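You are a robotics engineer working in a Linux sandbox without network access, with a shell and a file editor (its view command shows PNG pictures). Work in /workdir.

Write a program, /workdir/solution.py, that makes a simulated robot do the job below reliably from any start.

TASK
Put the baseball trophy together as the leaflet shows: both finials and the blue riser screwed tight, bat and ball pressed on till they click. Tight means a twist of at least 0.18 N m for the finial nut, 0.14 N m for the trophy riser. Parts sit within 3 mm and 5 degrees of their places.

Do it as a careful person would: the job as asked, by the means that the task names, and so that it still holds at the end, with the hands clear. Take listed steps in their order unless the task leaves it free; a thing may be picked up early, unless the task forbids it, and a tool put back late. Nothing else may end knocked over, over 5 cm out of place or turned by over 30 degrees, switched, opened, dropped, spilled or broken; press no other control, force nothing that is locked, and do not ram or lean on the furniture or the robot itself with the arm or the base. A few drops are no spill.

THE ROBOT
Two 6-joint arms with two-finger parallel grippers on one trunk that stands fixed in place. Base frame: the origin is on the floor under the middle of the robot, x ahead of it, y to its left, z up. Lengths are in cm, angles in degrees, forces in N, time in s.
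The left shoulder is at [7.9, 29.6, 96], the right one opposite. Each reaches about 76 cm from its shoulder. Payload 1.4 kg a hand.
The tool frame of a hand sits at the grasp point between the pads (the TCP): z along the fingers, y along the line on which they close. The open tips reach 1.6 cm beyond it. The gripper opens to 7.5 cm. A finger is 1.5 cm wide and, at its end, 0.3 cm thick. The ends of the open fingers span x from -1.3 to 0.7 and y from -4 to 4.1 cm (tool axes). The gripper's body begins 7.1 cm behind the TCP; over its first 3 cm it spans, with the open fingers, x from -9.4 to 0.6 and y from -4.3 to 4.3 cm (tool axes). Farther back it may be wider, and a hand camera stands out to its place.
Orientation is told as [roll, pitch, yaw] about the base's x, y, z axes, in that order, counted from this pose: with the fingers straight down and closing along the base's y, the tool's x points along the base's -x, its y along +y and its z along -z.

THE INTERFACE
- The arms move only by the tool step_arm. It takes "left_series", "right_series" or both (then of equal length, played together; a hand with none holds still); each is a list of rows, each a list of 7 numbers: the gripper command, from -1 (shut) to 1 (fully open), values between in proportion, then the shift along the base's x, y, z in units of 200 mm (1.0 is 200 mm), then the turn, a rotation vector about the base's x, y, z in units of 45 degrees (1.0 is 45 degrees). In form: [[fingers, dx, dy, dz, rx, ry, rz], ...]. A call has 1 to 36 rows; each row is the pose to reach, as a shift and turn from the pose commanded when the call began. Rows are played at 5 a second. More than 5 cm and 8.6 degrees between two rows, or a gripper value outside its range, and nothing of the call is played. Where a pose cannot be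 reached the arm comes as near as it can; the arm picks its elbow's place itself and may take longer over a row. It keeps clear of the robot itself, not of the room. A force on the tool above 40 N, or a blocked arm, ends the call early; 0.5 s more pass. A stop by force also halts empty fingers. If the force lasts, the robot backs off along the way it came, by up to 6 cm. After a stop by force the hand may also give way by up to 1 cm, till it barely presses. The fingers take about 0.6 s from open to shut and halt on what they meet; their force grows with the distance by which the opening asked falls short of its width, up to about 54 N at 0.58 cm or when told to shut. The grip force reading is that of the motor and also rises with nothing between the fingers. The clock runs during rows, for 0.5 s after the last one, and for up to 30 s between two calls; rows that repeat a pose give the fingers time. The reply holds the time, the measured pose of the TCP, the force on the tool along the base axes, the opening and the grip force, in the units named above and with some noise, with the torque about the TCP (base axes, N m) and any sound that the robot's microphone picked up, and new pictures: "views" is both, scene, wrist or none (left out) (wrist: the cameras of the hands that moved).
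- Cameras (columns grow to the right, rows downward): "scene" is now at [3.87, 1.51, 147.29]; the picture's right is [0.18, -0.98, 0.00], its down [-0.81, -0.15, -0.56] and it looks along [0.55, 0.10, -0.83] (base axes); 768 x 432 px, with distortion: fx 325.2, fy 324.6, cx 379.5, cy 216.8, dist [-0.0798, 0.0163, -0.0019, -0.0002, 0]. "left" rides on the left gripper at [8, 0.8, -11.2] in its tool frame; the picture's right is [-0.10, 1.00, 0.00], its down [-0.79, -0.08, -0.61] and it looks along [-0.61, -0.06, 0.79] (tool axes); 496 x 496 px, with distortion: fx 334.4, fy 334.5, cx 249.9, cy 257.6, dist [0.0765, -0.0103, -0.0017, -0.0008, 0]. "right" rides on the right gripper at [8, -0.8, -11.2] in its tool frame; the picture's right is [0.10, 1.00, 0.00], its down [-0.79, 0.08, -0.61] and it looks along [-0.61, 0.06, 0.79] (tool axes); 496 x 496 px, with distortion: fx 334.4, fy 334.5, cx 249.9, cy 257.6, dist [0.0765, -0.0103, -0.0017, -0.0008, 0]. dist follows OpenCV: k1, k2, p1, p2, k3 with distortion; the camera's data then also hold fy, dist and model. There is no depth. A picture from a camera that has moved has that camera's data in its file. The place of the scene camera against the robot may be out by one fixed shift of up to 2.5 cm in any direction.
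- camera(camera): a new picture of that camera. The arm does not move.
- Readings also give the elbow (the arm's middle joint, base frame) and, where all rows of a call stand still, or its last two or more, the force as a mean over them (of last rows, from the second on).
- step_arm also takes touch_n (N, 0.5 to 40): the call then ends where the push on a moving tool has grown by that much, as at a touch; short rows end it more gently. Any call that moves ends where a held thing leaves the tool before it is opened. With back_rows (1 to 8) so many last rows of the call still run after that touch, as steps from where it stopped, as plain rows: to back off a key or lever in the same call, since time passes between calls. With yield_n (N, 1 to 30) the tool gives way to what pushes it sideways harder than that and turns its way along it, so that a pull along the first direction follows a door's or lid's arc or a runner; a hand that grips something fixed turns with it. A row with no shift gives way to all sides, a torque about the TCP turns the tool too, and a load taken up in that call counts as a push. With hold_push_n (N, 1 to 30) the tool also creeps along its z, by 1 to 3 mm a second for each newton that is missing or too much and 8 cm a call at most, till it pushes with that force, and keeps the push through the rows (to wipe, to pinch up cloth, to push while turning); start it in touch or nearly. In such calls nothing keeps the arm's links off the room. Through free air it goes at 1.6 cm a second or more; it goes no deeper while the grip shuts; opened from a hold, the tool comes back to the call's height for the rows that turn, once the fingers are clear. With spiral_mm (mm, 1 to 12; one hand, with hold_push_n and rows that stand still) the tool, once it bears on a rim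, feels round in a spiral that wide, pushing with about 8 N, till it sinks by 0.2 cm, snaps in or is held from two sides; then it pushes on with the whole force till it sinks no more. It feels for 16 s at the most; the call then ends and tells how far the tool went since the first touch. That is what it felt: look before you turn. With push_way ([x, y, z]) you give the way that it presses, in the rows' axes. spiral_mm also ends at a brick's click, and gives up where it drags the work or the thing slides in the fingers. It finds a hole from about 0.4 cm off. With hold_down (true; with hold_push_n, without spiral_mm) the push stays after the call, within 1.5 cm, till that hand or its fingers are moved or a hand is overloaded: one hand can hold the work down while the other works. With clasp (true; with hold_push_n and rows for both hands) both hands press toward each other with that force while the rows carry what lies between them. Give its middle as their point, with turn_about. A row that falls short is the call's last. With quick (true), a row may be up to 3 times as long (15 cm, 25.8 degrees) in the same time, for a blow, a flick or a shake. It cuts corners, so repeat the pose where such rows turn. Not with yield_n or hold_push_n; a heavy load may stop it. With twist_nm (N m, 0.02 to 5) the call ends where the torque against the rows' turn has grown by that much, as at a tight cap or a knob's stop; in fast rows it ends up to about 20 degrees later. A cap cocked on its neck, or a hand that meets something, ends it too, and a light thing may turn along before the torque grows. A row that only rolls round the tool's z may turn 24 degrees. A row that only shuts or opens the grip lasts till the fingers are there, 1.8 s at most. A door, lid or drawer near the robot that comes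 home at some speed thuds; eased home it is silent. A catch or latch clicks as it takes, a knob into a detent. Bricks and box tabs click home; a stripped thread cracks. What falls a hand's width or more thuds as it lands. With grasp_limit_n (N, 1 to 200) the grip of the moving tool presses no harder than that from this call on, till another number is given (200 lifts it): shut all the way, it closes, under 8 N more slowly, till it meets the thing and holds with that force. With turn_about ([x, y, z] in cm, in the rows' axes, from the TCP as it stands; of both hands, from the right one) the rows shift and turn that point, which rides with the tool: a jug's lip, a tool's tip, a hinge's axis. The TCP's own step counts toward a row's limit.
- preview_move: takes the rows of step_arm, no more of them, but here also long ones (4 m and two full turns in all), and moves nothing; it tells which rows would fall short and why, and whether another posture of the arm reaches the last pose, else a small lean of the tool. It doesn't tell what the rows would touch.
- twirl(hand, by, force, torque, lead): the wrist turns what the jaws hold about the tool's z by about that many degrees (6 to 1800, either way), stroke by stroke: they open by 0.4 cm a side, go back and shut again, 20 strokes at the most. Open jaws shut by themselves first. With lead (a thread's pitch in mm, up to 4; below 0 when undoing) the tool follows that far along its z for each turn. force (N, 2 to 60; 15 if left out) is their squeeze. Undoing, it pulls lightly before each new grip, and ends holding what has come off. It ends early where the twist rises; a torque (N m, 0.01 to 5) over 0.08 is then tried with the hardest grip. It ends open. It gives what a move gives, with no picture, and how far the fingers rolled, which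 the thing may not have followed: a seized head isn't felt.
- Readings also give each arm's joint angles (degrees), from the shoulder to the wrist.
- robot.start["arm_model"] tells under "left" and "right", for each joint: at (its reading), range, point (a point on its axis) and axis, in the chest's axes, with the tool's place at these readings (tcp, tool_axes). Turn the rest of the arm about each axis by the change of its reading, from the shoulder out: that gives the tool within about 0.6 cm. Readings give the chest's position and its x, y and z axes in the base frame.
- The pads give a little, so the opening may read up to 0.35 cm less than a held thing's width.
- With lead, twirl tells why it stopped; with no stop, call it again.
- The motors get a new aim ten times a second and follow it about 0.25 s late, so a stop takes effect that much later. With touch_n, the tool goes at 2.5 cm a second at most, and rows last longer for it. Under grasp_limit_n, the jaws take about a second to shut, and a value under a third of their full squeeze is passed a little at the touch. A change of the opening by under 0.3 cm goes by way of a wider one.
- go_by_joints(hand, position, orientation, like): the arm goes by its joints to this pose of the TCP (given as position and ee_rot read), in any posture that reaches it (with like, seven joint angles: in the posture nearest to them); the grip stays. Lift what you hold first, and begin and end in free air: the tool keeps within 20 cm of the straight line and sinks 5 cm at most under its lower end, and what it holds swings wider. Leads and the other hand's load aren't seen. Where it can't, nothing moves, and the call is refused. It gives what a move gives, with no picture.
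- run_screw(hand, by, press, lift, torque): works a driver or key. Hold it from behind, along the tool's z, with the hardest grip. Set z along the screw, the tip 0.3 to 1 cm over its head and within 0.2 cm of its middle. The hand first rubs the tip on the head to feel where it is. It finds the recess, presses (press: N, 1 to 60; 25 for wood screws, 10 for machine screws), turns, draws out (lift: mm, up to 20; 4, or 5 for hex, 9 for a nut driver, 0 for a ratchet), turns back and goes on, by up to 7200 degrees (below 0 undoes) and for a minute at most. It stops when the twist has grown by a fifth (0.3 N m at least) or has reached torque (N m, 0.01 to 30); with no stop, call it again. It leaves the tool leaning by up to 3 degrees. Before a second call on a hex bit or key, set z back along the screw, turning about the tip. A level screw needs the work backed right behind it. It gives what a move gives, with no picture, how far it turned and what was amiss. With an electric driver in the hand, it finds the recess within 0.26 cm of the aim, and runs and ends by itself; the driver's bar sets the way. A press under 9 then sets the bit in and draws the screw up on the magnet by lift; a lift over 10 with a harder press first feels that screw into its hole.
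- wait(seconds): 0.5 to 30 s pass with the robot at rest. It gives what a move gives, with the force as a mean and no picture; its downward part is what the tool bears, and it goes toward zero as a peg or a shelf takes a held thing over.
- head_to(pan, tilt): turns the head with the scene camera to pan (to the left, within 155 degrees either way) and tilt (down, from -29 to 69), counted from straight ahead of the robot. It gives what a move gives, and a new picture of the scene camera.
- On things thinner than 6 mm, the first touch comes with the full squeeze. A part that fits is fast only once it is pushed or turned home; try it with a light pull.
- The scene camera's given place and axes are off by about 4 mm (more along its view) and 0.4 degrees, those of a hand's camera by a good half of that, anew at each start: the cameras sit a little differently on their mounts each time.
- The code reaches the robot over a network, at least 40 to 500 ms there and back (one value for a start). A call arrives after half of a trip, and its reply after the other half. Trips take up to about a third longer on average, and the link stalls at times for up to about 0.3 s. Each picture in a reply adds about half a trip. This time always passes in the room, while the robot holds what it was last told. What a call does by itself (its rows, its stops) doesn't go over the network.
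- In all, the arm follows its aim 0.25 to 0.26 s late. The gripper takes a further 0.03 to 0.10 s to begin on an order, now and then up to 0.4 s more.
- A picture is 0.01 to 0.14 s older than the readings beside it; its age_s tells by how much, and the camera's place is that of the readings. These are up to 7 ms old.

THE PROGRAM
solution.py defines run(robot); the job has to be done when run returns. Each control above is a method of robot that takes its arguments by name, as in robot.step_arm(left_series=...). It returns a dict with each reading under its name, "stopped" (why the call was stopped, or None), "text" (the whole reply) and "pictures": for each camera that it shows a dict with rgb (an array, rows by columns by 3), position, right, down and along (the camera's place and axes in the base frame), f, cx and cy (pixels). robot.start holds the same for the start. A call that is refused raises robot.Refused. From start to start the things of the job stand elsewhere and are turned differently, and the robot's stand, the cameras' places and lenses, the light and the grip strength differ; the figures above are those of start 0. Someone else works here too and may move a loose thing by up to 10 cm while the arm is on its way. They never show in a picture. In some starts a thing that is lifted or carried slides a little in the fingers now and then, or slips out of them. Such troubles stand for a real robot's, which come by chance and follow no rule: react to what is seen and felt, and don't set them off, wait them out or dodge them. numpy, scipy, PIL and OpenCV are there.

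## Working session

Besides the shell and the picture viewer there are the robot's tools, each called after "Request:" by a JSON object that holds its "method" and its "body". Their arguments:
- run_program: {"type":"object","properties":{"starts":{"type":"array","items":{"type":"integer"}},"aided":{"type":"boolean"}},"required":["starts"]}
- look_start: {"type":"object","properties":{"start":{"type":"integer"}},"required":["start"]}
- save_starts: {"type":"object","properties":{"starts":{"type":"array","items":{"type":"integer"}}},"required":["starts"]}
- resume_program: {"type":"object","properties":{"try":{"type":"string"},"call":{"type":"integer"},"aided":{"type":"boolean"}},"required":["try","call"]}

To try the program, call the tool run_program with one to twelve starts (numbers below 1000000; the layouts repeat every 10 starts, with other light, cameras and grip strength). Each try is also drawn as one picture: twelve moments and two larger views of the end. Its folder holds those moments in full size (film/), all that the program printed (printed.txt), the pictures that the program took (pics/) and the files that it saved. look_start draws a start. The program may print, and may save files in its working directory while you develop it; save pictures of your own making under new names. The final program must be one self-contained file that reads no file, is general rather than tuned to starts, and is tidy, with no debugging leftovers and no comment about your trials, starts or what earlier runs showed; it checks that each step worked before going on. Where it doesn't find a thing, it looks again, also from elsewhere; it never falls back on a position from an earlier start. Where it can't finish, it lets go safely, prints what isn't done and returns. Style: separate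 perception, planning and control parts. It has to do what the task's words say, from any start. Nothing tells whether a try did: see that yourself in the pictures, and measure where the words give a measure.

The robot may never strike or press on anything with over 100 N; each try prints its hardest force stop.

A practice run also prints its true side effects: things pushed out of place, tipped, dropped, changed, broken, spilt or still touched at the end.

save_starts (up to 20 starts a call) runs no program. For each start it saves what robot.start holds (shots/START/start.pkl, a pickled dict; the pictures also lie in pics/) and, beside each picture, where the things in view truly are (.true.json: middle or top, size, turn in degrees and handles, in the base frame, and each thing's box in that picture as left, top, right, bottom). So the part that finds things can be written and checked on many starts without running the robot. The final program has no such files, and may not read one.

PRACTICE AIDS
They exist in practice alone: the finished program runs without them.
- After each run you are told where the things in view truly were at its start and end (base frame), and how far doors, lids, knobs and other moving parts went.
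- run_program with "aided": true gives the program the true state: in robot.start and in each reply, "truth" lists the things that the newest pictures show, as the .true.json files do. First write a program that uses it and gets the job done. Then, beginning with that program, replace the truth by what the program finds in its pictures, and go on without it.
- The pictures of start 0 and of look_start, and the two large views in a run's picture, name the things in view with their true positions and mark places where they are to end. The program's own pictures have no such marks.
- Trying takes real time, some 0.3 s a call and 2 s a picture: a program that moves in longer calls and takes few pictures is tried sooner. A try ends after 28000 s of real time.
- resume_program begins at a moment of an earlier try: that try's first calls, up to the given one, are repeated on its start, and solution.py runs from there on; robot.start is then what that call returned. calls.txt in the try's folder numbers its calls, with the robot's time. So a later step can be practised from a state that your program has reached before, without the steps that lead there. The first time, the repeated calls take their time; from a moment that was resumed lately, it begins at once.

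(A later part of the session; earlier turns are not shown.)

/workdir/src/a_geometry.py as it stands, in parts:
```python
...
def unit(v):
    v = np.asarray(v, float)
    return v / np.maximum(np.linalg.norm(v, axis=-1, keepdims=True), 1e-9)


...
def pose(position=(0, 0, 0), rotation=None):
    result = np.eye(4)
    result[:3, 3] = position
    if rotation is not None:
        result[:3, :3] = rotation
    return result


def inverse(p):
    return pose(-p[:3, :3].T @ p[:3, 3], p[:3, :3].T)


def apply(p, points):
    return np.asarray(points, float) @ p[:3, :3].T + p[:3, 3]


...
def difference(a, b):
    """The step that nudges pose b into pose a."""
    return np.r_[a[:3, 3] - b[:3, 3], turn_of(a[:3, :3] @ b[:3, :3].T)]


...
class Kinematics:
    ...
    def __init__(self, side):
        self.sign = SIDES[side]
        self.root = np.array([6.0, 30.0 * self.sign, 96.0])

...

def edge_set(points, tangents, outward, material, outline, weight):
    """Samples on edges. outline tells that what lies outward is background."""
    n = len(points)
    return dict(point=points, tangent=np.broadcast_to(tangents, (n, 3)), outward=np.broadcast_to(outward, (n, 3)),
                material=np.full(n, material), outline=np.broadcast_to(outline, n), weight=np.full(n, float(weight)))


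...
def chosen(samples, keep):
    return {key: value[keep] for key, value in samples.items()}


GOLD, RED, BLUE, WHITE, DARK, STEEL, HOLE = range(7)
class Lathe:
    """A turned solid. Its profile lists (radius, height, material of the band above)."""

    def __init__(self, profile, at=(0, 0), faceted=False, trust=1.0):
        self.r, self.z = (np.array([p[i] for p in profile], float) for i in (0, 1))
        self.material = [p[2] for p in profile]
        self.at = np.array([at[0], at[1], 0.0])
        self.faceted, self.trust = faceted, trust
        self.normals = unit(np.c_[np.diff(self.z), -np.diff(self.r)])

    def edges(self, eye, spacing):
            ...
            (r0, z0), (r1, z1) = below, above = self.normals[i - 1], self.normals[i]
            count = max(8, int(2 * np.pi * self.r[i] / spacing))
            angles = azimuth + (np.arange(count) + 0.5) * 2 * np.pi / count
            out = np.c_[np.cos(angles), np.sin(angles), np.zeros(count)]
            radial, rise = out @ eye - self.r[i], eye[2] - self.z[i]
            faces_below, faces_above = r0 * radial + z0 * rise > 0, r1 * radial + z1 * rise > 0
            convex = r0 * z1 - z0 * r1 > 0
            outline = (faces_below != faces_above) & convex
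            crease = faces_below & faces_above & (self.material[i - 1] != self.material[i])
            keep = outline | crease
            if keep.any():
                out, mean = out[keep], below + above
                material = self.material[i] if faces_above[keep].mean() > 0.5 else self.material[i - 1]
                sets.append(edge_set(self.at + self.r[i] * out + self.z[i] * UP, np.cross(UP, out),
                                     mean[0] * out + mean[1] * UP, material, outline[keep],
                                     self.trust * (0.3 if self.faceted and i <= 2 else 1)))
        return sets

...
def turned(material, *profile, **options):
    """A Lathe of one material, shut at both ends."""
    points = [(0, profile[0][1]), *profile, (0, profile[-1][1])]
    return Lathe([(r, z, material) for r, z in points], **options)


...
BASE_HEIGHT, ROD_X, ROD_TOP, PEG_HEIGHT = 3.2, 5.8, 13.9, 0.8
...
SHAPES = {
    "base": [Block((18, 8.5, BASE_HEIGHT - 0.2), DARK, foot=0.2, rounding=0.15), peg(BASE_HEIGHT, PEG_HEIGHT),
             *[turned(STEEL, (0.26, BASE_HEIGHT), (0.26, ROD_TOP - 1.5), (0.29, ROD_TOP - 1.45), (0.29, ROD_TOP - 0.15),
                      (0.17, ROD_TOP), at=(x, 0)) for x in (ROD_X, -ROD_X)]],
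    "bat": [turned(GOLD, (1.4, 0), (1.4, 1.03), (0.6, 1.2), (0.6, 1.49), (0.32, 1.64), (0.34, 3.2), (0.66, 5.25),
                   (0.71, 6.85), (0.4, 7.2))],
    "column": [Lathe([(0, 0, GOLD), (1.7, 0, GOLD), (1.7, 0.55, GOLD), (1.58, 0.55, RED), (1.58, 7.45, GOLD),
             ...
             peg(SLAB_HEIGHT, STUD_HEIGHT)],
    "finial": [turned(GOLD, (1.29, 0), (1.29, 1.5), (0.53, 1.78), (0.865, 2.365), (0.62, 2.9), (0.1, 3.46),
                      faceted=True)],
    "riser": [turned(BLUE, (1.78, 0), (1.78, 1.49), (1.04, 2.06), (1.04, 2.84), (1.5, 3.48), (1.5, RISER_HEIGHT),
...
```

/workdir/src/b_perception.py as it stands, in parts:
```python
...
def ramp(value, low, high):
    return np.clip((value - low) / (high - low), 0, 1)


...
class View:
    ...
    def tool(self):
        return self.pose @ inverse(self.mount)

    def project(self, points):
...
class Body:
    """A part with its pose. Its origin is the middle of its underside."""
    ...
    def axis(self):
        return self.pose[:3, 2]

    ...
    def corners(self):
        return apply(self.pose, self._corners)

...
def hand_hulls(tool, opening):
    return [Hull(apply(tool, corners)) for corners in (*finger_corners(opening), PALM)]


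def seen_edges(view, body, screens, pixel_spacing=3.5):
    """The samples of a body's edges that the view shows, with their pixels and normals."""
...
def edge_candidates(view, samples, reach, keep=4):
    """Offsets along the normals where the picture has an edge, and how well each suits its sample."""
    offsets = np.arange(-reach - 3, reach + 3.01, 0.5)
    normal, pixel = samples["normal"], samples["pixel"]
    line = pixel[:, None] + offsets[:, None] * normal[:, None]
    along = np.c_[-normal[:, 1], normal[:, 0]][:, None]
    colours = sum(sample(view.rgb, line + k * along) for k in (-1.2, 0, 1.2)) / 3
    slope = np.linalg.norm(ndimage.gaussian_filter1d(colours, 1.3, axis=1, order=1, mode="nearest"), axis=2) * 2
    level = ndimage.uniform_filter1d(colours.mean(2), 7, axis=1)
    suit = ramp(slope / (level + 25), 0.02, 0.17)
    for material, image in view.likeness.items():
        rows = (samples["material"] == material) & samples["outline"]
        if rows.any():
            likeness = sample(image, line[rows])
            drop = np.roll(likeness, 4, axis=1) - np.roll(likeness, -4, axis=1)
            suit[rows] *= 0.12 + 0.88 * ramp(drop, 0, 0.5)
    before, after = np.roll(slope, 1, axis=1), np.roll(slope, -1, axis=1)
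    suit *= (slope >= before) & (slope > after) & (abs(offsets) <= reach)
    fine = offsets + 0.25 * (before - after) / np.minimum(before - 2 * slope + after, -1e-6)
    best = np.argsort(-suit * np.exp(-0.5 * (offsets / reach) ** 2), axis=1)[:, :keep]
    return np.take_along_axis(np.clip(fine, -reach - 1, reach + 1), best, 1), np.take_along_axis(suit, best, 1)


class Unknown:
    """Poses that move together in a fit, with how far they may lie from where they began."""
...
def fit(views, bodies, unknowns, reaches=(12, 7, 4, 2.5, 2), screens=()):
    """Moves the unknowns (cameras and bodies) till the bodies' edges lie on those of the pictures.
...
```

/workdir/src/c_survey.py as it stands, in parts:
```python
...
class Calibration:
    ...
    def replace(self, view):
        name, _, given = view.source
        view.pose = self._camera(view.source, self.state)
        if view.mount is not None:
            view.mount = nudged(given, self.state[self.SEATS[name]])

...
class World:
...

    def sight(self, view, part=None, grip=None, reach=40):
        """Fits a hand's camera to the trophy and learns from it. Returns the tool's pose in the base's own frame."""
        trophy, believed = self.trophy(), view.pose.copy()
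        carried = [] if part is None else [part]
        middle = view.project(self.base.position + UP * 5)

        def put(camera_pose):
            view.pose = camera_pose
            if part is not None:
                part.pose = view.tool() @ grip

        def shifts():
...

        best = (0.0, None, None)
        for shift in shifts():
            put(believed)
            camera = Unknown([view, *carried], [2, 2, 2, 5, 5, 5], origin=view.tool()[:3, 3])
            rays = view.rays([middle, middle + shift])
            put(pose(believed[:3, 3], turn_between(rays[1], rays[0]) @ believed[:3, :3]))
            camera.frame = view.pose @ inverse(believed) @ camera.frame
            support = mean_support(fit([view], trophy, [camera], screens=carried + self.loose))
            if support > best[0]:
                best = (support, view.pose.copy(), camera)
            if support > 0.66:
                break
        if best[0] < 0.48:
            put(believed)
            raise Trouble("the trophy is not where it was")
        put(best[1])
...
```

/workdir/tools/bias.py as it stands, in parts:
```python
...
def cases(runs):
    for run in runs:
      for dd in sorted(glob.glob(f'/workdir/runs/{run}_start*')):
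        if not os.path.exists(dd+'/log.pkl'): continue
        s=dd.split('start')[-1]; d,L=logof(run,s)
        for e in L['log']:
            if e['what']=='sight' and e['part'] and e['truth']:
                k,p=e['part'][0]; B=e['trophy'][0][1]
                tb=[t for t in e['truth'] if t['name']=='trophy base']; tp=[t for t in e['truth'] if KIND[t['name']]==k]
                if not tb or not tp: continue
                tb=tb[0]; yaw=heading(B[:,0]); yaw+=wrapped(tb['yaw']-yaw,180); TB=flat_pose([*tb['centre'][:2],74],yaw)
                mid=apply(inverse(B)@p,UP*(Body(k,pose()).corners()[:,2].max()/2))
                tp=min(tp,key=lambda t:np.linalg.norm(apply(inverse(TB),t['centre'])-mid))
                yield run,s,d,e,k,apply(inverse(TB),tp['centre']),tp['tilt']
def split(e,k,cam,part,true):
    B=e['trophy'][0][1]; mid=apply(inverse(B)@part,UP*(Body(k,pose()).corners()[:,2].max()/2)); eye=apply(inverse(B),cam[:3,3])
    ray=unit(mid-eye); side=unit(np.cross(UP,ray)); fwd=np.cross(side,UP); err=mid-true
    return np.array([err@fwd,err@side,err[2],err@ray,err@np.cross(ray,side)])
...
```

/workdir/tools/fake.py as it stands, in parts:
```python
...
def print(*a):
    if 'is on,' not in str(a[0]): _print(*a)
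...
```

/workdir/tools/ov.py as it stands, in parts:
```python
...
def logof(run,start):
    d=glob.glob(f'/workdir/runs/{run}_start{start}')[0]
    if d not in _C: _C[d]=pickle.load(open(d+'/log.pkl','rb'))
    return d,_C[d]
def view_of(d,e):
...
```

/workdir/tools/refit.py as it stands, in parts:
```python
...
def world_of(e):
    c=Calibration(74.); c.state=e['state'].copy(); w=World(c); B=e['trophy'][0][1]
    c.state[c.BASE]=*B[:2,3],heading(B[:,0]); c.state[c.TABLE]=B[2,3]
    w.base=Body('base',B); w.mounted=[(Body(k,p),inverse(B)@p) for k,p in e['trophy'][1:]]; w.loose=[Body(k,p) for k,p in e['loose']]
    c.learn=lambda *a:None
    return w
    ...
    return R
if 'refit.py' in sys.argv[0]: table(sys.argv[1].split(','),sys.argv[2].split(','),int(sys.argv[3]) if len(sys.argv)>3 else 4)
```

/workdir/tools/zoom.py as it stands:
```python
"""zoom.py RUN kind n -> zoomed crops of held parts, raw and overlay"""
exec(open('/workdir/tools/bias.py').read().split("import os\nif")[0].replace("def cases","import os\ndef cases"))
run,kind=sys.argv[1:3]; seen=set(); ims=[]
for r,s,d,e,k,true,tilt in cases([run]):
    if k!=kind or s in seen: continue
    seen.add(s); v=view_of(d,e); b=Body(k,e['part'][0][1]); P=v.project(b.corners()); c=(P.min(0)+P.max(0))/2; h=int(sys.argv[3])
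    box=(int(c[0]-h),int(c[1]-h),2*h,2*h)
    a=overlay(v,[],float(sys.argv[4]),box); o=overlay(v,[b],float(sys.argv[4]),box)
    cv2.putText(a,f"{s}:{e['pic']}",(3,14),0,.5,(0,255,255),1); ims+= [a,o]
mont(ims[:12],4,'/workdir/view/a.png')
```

```bash
cd /workdir && python3 - <<'EOF'
import re
p='src/a_geometry.py'; s=open(p).read()
s=s.replace('''    def __init__(self, profile, at=(0, 0), faceted=False, trust=1.0):''','''    def __init__(self, profile, at=(0, 0), faceted=False, trust=1.0, creases=()):''')
s=s.replace('''        self.faceted, self.trust = faceted, trust
''','''        self.faceted, self.trust, self.creases = faceted, trust, creases
''')
s=s.replace('''(self.material[i - 1] != self.material[i])
''','''(self.material[i - 1] != self.material[i] or i in self.creases)
''')
open(p,'w').write(s)
p='src/b_perception.py'; s=open(p).read()
s=s.replace('''            suit[rows] *= 0.12 + 0.88 * ramp(drop, 0, 0.5)''','''            least = 0.5 if material == WHITE else 0.12
            suit[rows] *= least + (1 - least) * ramp(drop, 0, 0.5)''')
open(p,'w').write(s)
p='src/c_survey.py'; s=open(p).read()
s=s.replace('''    def sight(self, view, part=None, grip=None, reach=40):
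        """Fits a hand's camera to the trophy and learns from it. Returns the tool's pose in the base's own frame."""
        trophy, believed = self.trophy(), view.pose.copy()
''','''    def _with_play(self):
        """The slab and the columns have play on the rods, which matters till the finials are on them."""
        bodies = self.trophy()[1:]
        if sum(body.kind == "finial" for body in bodies) == 2:
            return []
        return [Unknown([body], [0.08, 0.08, 0.02, 0.01, 0.01, 0.6 if body.kind == "slab" else 0.01])
                for body in bodies if body.kind in ("slab", "column")]

    def sight(self, view, part=None, grip=None, reach=40):
        """Fits a hand's camera to the trophy and learns from it. Returns the tool's pose in the base's own frame."""
        trophy, believed = self.trophy(), view.pose.copy()
''')
s=s.replace("fit([view], trophy, [camera], screens=carried + self.loose))","fit([view], trophy, [camera, *self._with_play()], screens=carried + self.loose))")
open(p,'w').write(s)
EOF
time timeout 400 python3 tools/refit.py 023 finial 6
cat > tools/prof.py <<'EOF'
"""prof.py RUNS kind -> bundle adjustment of a lathe profile on views where the part stands upright at a known place"""
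exec(open('/workdir/tools/refit.py').read().split("if 'refit.py'")[0])
runs,kind=sys.argv[1].split(','),sys.argv[2]; L0=SHAPES[kind][0]; H=Body(kind,pose()).corners()[:,2].max()
data=[]
for run in runs:
  for dd in sorted(glob.glob(f'/workdir/runs/{run}_start*')):
    s=dd.split('start')[-1]; d,L=logof(run,s); n=0; m=0
    for e in L['log']:
        B=e['trophy'][0][1] if e['trophy'] else None
        if e['what']=='locate' and e['part'][0][0]==kind and e['part'][0][1][2,2]>.99 and m<3:
            t=[t for t in e['truth'] if KIND[t['name']]==kind and np.linalg.norm(np.array(t['centre'][:2])-e['part'][0][1][:2,3])<2 and t['tilt']<1]
            if t: m+=1; P=e['part'][0][1].copy(); P[2,3]=B[2,3]; data.append((view_of(d,e),P,[1,1,.25,.4,.4,.01],[]))
        if e['what']=='sight' and n<8 and e['truth']:
            tb=[t for t in e['truth'] if t['name']=='trophy base']
            for k,p in e['trophy'][1:]+e['part']:
                t=[t for t in e['truth'] if KIND[t['name']]==kind==k and np.linalg.norm(np.array(t['centre'][:2])-p[:2,3])<2 and t['tilt']<.5]
                if not t or not tb: continue
                v=view_of(d,e); w=world_of(e)
                if np.linalg.norm(v.pose[:3,3]-p[:3,3])>24: continue
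                loc=apply(inverse(B),p[:3,3]); x=ROD_X*np.round(loc[0]/ROD_X)
                P=B@pose([x,0,t[0]['centre'][2]-74-H/2])
                w.mounted=[(b,inverse(B)@P if b.kind==kind and np.linalg.norm(b.position-p[:3,3])<1 else st) for b,st in w.mounted]
                try: w.sight(v)
                except Trouble: continue
                n+=1; data.append((v,P,[.05,.05,.06,.3,.3,.01],[b for b in w.trophy() if np.linalg.norm(b.position-P[:3,3])>.5]))
print(len(data),'views',sum(len(x[3])>0 for x in data),'on the trophy')
r,z=L0.r.copy(),L0.z.copy(); creases=tuple(map(int,sys.argv[3].split(','))) if len(sys.argv)>3 else L0.creases
for it in range(5):
    SHAPES[kind][0]=Lathe(list(zip(r,z,L0.material)),faceted=L0.faceted,creases=creases); n=len(r); A=np.zeros((2*n,2*n)); g=np.zeros(2*n); sups=[]; offs=[]
    for v,P,sp,others in data:
        b=Body(kind,P.copy()); u=Unknown([b],sp); sup=fit([v],[b],[u],(5,3,2,2),others)[v,b]
        if sup[0]<.5 or sup[1]<30: continue
        sups.append(sup[0]); offs.append(np.r_[(b.position-P[:3,3])@unit(P[:3,3]-v.pose[:3,3]),np.degrees(b.axis@unit((P[:3,3]-v.pose[:3,3])*[1,1,0]))])
        S=seen_edges(v,b,[b,*hand_hulls(v.tool(),v.opening),*others],2.0); S=chosen(S,S['material']!=STEEL); o,su=edge_candidates(v,S,2.5); k=np.argmax(su*np.exp(-.5*o**2),1); res=o[np.arange(len(k)),k]; w=su[np.arange(len(k)),k]*np.exp(-.5*res**2)*.5
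        pull=np.stack([((v.project(S['point']+.01*a)-S['pixel'])*S['normal']).sum(1) for a in np.eye(3)],1)*100
        loc=apply(inverse(b.pose),S['point']); rz=np.c_[np.hypot(loc[:,0],loc[:,1]),loc[:,2]]; out=unit(loc*[1,1,0])@b.pose[:3,:3].T
        a0=np.c_[r,z][:-1]; dv=np.diff(np.c_[r,z],axis=0); t=np.clip(((rz[:,None]-a0)*dv).sum(2)/(dv**2).sum(1),0,1); seg=np.linalg.norm(rz[:,None]-a0-t[...,None]*dv,axis=2).argmin(1); t=t[np.arange(len(seg)),seg]
        W=np.zeros((len(seg),n)); W[np.arange(len(seg)),seg]=1-t; W[np.arange(len(seg)),seg+1]+=t
        Jp=np.c_[W*(pull*out).sum(1)[:,None],W*(pull@b.axis)[:,None]]; Jq=np.c_[pull,np.radians(np.cross(S['point']-b.position,pull))]
        Hq=Jq.T@(Jq*w[:,None])+u.stiffness; gq=Jq.T@(w*res)-u.stiffness@difference(u.frame,u.begin); C=Jp.T@(Jq*w[:,None]); Hi=np.linalg.inv(Hq)
        A+=Jp.T@(Jp*w[:,None])-C@Hi@C.T; g+=Jp.T@(w*res)-C@Hi@gq
    prior=np.full(2*n,1/.04**2); prior[[0,n-1,n,n+1]]=1e9
    dx=np.linalg.solve(A+np.diag(prior),g-prior*np.r_[r-L0.r,z-L0.z]); r+=dx[:n]; z+=dx[n:]; z[-1]=z[-2]
    print(it,len(sups),'sup %.3f'%np.mean(sups),'ray,tilt',np.mean(offs,0))
print(', '.join(f'({a:.3f}, {b:.3f})' for a,b in zip(L0.r[1:-1],L0.z[1:-1]))); print(', '.join(f'({a:.3f}, {b:.3f})' for a,b in zip(r[1:-1],z[1:-1])))
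EOF
time timeout 500 python3 tools/prof.py 023 finial 2
```

```text
fwd side z ray perp truetilt meastilt tiltfwd along
('finial', '32', 5) 4 [-0.01  0.03  0.14 -0.06  0.12  3.    0.64 -0.31  0.64] sd [0.04 0.04 0.03]
('finial', '32', 6) 1 [-0.17  0.09  0.16 -0.23  0.01  2.    1.54 -1.24  0.28] sd [0. 0. 0.]
('finial', '34', 5) 4 [-0.1  -0.05  0.1  -0.14  0.02  2.    0.56 -0.32  0.99] sd [0.15 0.06 0.28]
('finial', '35', 5) 6 [-0.15  0.    0.19 -0.24  0.06  2.    0.76 -0.33  1.  ] sd [0.04 0.02 0.03]
('finial', '36', 5) 5 [-0.13 -0.04  0.09 -0.13  0.02  3.    0.68 -0.61  0.03] sd [0.04 0.03 0.04]
('finial', '36', 6) 6 [-0.07 -0.01  0.14 -0.14  0.07  2.5   0.79 -0.25  0.23] sd [0.02 0.06 0.01]
('finial', '37', 5) 5 [-0.14 -0.01  0.07 -0.15 -0.03  2.    1.15 -1.13  0.01] sd [0.03 0.03 0.03]
('finial', '39', 5) 4 [-0.05  0.06  0.08 -0.07  0.04  2.5   1.12 -0.85  0.17] sd [0.04 0.03 0.02]
('finial', '39', 6) 6 [-0.05 -0.01  0.17 -0.11  0.11  2.    0.85 -0.38  0.37] sd [0.04 0.01 0.04]
finial mean [-0.08 -0.    0.11 -0.13  0.04  2.15  1.39 -0.95  0.42] sd [0.08 0.05 0.11 0.12 0.07]
56 views 36 on the trophy
0 54 sup 0.699 ray,tilt [-0.02 -0.01]
1 54 sup 0.715 ray,tilt [-0.01 -0.01]
2 54 sup 0.727 ray,tilt [-0.01 -0.01]
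3 54 sup 0.732 ray,tilt [-0.01 -0.01]
4 54 sup 0.738 ray,tilt [-0.02 -0.01]
(1.290, 0.000), (1.290, 1.500), (0.530, 1.780), (0.865, 2.365), (0.620, 2.900), (0.100, 3.460)
(1.254, -0.000), (1.289, 1.612), (0.608, 1.746), (0.883, 2.401), (0.633, 2.938), (0.135, 3.473)
real	0m16.459s
user	0m14.298s
sys	0m0.515s

real	0m24.486s
user	0m22.264s
sys	0m0.687s
```

```bash
cd /workdir && python3 - <<'EOF'
p='src/a_geometry.py'; s=open(p).read()
s=s.replace('''turned(GOLD, (1.29, 0), (1.29, 1.5), (0.53, 1.78), (0.865, 2.365), (0.62, 2.9), (0.1, 3.46),
                      faceted=True)''','''turned(GOLD, (1.275, 0), (1.285, 1.61), (0.62, 1.73), (0.885, 2.41), (0.635, 2.945), (0.135, 3.48),
                      faceted=True, creases=(2,))''')
open(p,'w').write(s)
EOF
(timeout 500 python3 tools/prof.py 023 finial > /tmp/a.txt &  timeout 400 python3 tools/refit.py 023 finial 6; wait); cat /tmp/a.txt; timeout 500 python3 tools/prof.py 023 bat;  timeout 100 python3 tools/zoom.py 023 bat 80 2.3
```

```text
fwd side z ray perp truetilt meastilt tiltfwd along
('finial', '32', 5) 4 [0.17 0.03 0.03 0.15 0.09 3.   3.07 3.07 0.64] sd [0.04 0.04 0.04]
('finial', '32', 6) 1 [ 0.01  0.09 -0.01  0.01  0.    2.    1.04  0.98  0.28] sd [0. 0. 0.]
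('finial', '34', 5) 4 [ 0.04 -0.05 -0.05  0.06 -0.02  2.    1.24  1.1   0.99] sd [0.15 0.06 0.27]
('finial', '35', 5) 6 [0.03 0.01 0.   0.02 0.02 2.   1.86 1.65 1.  ] sd [0.03 0.02 0.03]
('finial', '36', 5) 5 [ 0.04 -0.03 -0.03  0.08 -0.01  3.    2.82  2.82  0.03] sd [0.04 0.03 0.04]
('finial', '36', 6) 6 [ 0.1  -0.01 -0.03  0.09  0.04  2.5   2.01  1.62  0.23] sd [0.01 0.06 0.02]
('finial', '37', 5) 5 [ 0.03 -0.   -0.12  0.1  -0.06  2.    0.98  0.75  0.01] sd [0.01 0.03 0.01]
('finial', '39', 5) 4 [ 0.13  0.05 -0.04  0.14  0.01  2.5   2.22  2.22  0.17] sd [0.03 0.03 0.02]
('finial', '39', 6) 6 [ 0.12 -0.01 -0.    0.1   0.08  2.    2.14  1.17  0.37] sd [0.05 0.01 0.03]
finial mean [ 0.09 -0.   -0.04  0.1   0.01  2.15  1.93  1.32  0.42] sd [0.07 0.05 0.11 0.1  0.07]
56 views 36 on the trophy
0 54 sup 0.736 ray,tilt [ 0.01 -0.02]
1 54 sup 0.740 ray,tilt [-0.01 -0.  ]
2 54 sup 0.741 ray,tilt [-0.01  0.  ]
3 54 sup 0.741 ray,tilt [-0.01  0.  ]
4 54 sup 0.741 ray,tilt [-0.01  0.  ]
(1.275, 0.000), (1.285, 1.610), (0.620, 1.730), (0.885, 2.410), (0.635, 2.945), (0.135, 3.480)
(1.251, 0.000), (1.290, 1.623), (0.616, 1.732), (0.882, 2.420), (0.631, 2.953), (0.142, 3.476)
64 views 45 on the trophy
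0 60 sup 0.802 ray,tilt [-0.01  0.09]
1 60 sup 0.802 ray,tilt [-0.01  0.03]
2 60 sup 0.802 ray,tilt [-0.01  0.02]
3 60 sup 0.802 ray,tilt [-0.01  0.02]
4 60 sup 0.802 ray,tilt [-0.01  0.02]
(1.400, 0.000), (1.400, 1.030), (0.600, 1.200), (0.600, 1.490), (0.320, 1.640), (0.340, 3.200), (0.660, 5.250), (0.710, 6.850), (0.400, 7.200)
(1.383, -0.000), (1.398, 1.040), (0.596, 1.200), (0.601, 1.486), (0.313, 1.640), (0.322, 3.205), (0.669, 5.233), (0.704, 6.896), (0.429, 7.209)
```

View /workdir/view/a.png

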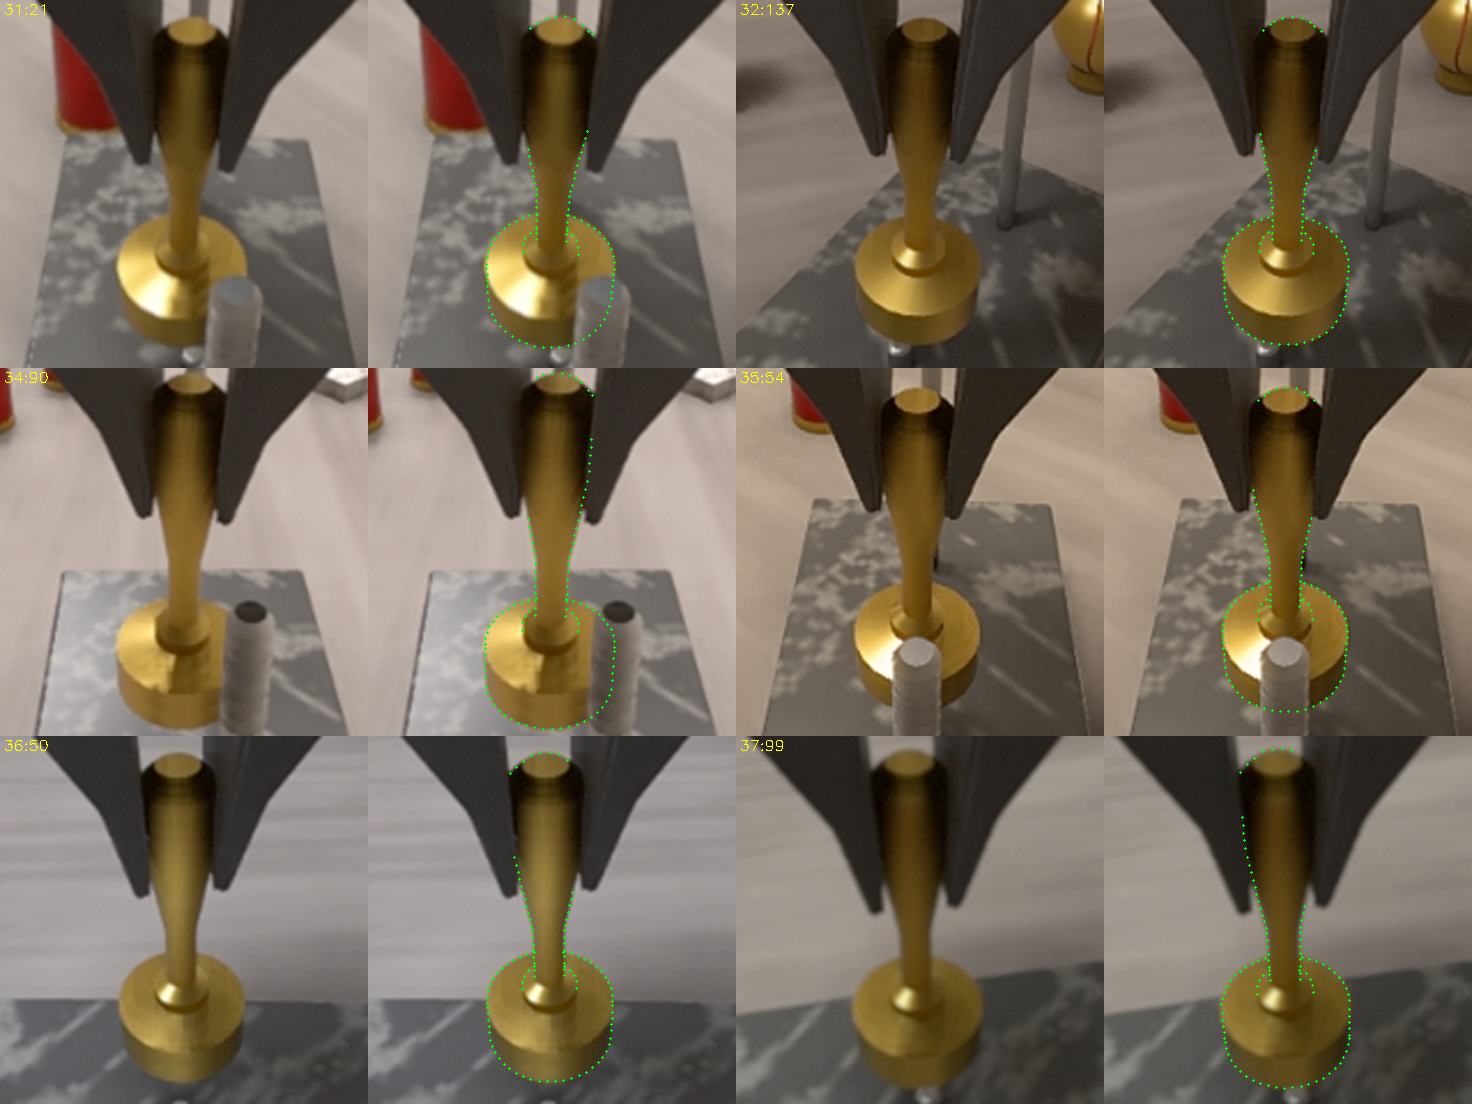

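```bash
cd /workdir && python3 - <<'EOF'
p='src/a_geometry.py'; s=open(p).read()
s=s.replace('''(1.275, 0), (1.285, 1.61), (0.62, 1.73), (0.885, 2.41), (0.635, 2.945), (0.135, 3.48),''','''(1.25, 0), (1.285, 1.61), (0.615, 1.72), (0.88, 2.405), (0.63, 2.94), (0.14, 3.46),''')
s=s.replace('''turned(GOLD, (1.4, 0), (1.4, 1.03), (0.6, 1.2), (0.6, 1.49), (0.32, 1.64), (0.34, 3.2), (0.66, 5.25),
                   (0.71, 6.85), (0.4, 7.2))''','''turned(GOLD, (1.385, 0), (1.395, 1.04), (0.5, 1.25), (0.54, 1.45), (0.31, 1.75), (0.32, 3.2), (0.67, 5.23),
                   (0.7, 6.9), (0.43, 7.2), creases=(2, 9))''')
open(p,'w').write(s)
EOF
(timeout 500 python3 tools/prof.py 023 bat > /tmp/a.txt &  timeout 400 python3 tools/refit.py 023 finial,bat 4; wait); cat /tmp/a.txt; timeout 500 python3 tools/prof.py 023 riser;  timeout 500 python3 tools/prof.py 023 ball
```

```text
fwd side z ray perp truetilt meastilt tiltfwd along
('bat', '31', 1) 3 [-0.08 -0.03  0.02 -0.06 -0.05  1.    0.79 -0.79  1.  ] sd [0.01 0.   0.01]
('bat', '32', 1) 4 [-0.29  0.26 -0.43  0.08 -0.51  1.5   2.07 -1.96  0.88] sd [0.08 0.02 0.11]
('bat', '34', 1) 3 [ 0.06 -0.03 -0.01  0.04  0.04  2.    1.37 -1.36  1.  ] sd [0.04 0.02 0.03]
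('bat', '35', 1) 4 [ 0.01  0.03  0.03  0.    0.01  0.5   0.63 -0.28  1.  ] sd [0.05 0.02 0.04]
('bat', '36', 1) 3 [ 0.08 -0.05  0.04  0.02  0.05  2.    0.79 -0.74  0.03] sd [0.03 0.02 0.03]
('bat', '37', 1) 4 [ 0.1  -0.07  0.03  0.06  0.09  2.    1.04 -0.97  0.1 ] sd [0.03 0.01 0.01]
('bat', '39', 1) 4 [ 0.04  0.03  0.02  0.02  0.05  1.5   0.64 -0.64  0.23] sd [0.02 0.03 0.  ]
('finial', '32', 5) 4 [0.08 0.03 0.06 0.06 0.08 3.   3.42 3.41 0.64] sd [0.04 0.04 0.03]
('finial', '32', 6) 1 [-0.04  0.09  0.02 -0.04 -0.01  2.    1.73  1.68  0.28] sd [0. 0. 0.]
('finial', '34', 5) 4 [-0.02 -0.05 -0.02 -0.   -0.03  2.    1.87  1.7   0.99] sd [0.21 0.06 0.31]
('finial', '35', 5) 4 [-0.01  0.01  0.03 -0.02  0.02  2.    2.27  2.26  1.  ] sd [0.03 0.01 0.03]
('finial', '36', 5) 4 [-0.01 -0.04 -0.02 -0.01 -0.02  3.    3.23  3.22  0.03] sd [0.03 0.03 0.03]
('finial', '36', 6) 4 [0.05 0.05 0.01 0.03 0.03 2.   1.94 1.91 0.23] sd [0.01 0.05 0.02]
('finial', '37', 5) 4 [ 0.   -0.03 -0.08  0.06 -0.05  2.5   1.93  1.83  0.01] sd [0.01 0.02 0.02]
('finial', '39', 5) 4 [ 0.05  0.04 -0.    0.06  0.01  2.5   2.49  2.49  0.17] sd [0.03 0.03 0.02]
('finial', '39', 6) 4 [ 0.03 -0.01  0.02  0.02  0.04  1.5   1.98  1.96  0.38] sd [0.03 0.   0.03]
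finial mean [ 0.03  0.   -0.02  0.04  0.    2.09  2.28  2.03  0.43] sd [0.09 0.06 0.13 0.14 0.07]
bat mean [-0.02  0.03 -0.06  0.02 -0.05  1.48  1.03 -0.92  0.6 ] sd [0.14 0.11 0.17 0.07 0.21]
64 views 45 on the trophy
0 60 sup 0.826 ray,tilt [-0.04  0.09]
1 60 sup 0.825 ray,tilt [-0.01  0.03]
2 60 sup 0.821 ray,tilt [-0.01  0.02]
3 60 sup 0.817 ray,tilt [-0.01  0.02]
4 60 sup 0.817 ray,tilt [-0.01  0.02]
(1.385, 0.000), (1.395, 1.040), (0.500, 1.250), (0.540, 1.450), (0.310, 1.750), (0.320, 3.200), (0.670, 5.230), (0.700, 6.900), (0.430, 7.200)
(1.381, 0.000), (1.405, 1.024), (0.462, 1.273), (0.587, 1.472), (0.313, 1.745), (0.322, 3.208), (0.669, 5.234), (0.703, 6.901), (0.400, 7.241)
6 views 0 on the trophy
0 6 sup 0.848 ray,tilt [0.12 0.16]
1 6 sup 0.860 ray,tilt [-0.01  0.11]
2 6 sup 0.850 ray,tilt [-0.04  0.11]
3 6 sup 0.864 ray,tilt [-0.04  0.12]
4 6 sup 0.864 ray,tilt [-0.05  0.11]
(1.780, 0.000), (1.780, 1.490), (1.040, 2.060), (1.040, 2.840), (1.500, 3.480), (1.500, 3.560)
(1.746, -0.000), (1.745, 1.475), (1.018, 2.059), (0.979, 2.899), (1.479, 3.481), (1.487, 3.551)
5 views 0 on the trophy
0 5 sup 0.798 ray,tilt [-0.04 -0.42]
1 5 sup 0.836 ray,tilt [-0.06 -0.22]
2 5 sup 0.863 ray,tilt [-0.06 -0.09]
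3 5 sup 0.863 ray,tilt [-0.07 -0.11]
4 5 sup 0.863 ray,tilt [-0.09 -0.12]
(1.390, 0.000), (1.390, 1.400), (1.411, 1.458), (1.697, 1.703), (1.942, 1.989), (2.138, 2.310), (2.283, 2.658), (2.370, 3.025), (2.400, 3.400), (2.370, 3.775), (2.283, 4.142), (2.138, 4.490), (1.942, 4.811), (1.697, 5.097), (1.411, 5.342), (1.090, 5.538), (0.742, 5.683), (0.375, 5.770)
(1.332, 0.000), (1.389, 1.400), (1.411, 1.458), (1.697, 1.703), (1.942, 1.989), (2.200, 2.287), (2.333, 2.641), (2.407, 3.023), (2.430, 3.398), (2.388, 3.781), (2.290, 4.145), (2.136, 4.487), (1.936, 4.811), (1.687, 5.085), (1.389, 5.316), (1.097, 5.551), (0.742, 5.683), (0.375, 5.770)
```

```bash
cd /workdir && timeout 100 python3 tools/ov.py 023 3 1.0 32:137 32:137r 32:149 34:230 34:230r 34:117; grep -A12 "MOUNT bat" runs/023_start32/trace.txt | cut -c1-170 | head -14
```

```text
 134  371.3 MOUNT bat
 135  372.4    grip [1.28 0.1  6.22] axis [-0.3   0.01 -0.95] moved [-0.01  0.1   0.12] 1.5 [0.82]
 137  377.4    grip [ 1.32 -0.03  6.21] axis [-0.3   0.01 -0.95] moved [ 0.04 -0.13 -0.01] 0.1 [0.84]
 137  377.4    sight [0.66, 0.55, 0.27, 0.25, 0.46] base e[-0.71  0.78] table 73.85 off [-0.21  0.37  0.03 -1.52  0.39 -0.3 ]
 137  377.4   miss [-0.46 -0.56  3.28] 2.1 true [-0.25 -0.68  3.5 ] tilt 1
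 139  381.9    grip [ 1.32 -0.04  6.16] axis [-0.3   0.01 -0.95] moved [ 0.   -0.01 -0.04] 0.2 [0.82]
 139  381.9    sight [0.63, 0.4, 0.62, 0.63, 0.37] base e[-0.87  0.67] table 73.95 off [-0.13  0.13  0.11 -2.01  0.8  -0.13]
 139  381.9   miss [0.27 0.16 2.16] 1.4 true [ 0.44 -0.07  2.6 ] tilt 1
 141  386.2    grip [ 1.31 -0.    6.18] axis [-0.29  0.   -0.96] moved [-0.01  0.04  0.01] 0.2 [0.82]
 141  386.2    sight [0.61, 0.38, 0.61, 0.49, 0.5] base e[-1.16  0.69] table 74.11 off [-0.08 -0.16  0.24 -2.64  1.09 -0.02]
 141  386.2   miss [0.14 0.07 1.42] 0.8 true [ 0.38 -0.15  1.9 ] tilt 2
 143  390.5    grip [ 1.29 -0.03  6.17] axis [-0.29  0.   -0.96] moved [-0.03 -0.02 -0.01] 0.0 [0.82]
 143  390.5    sight [0.62, 0.5, 0.58, 0.57, 0.48] base e[-1.2   0.73] table 74.13 off [-0.06 -0.2   0.27 -2.73  1.21 -0.  ]Traceback (most recent call last):
  File "/workdir/tools/ov.py", line 22, in <module>
    E=[e for e in L['log'] if e['pic']==int(n)]; e=E[-1]
                                                   ~^^^^
IndexError: list index out of range
```

View /workdir/view/a.png

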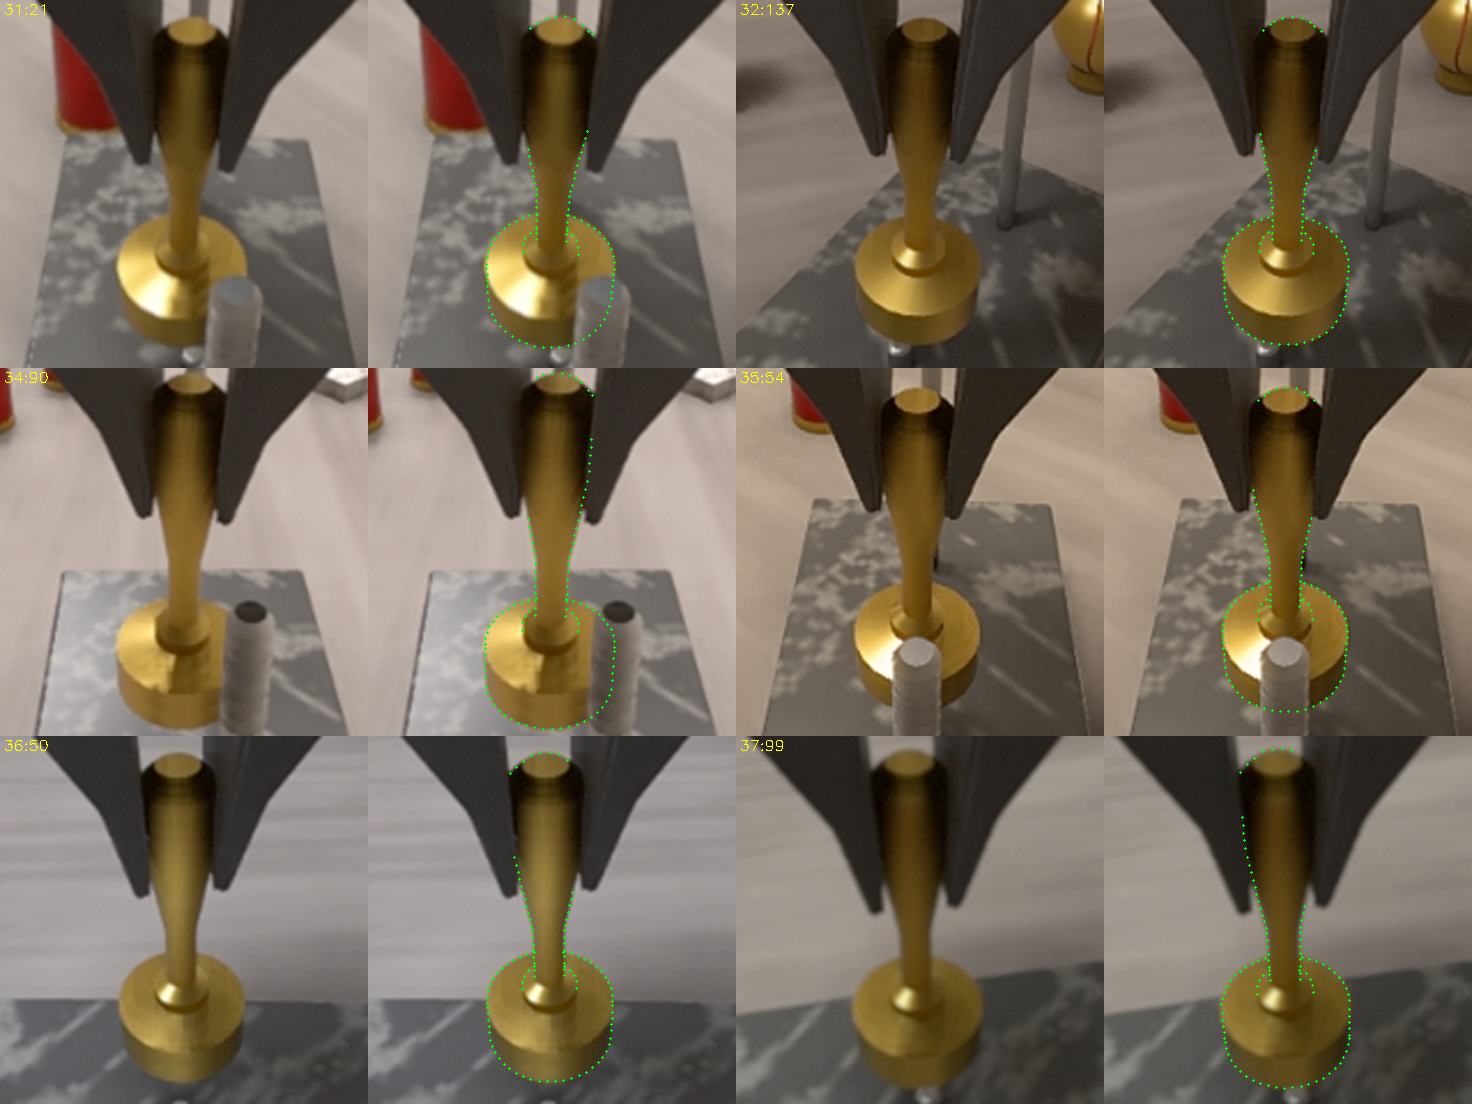

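```bash
cd /workdir && timeout 100 python3 tools/ov.py 023 2 1.4 32:141 32:141r 34:230 34:230r
```

```text
(no output)
```

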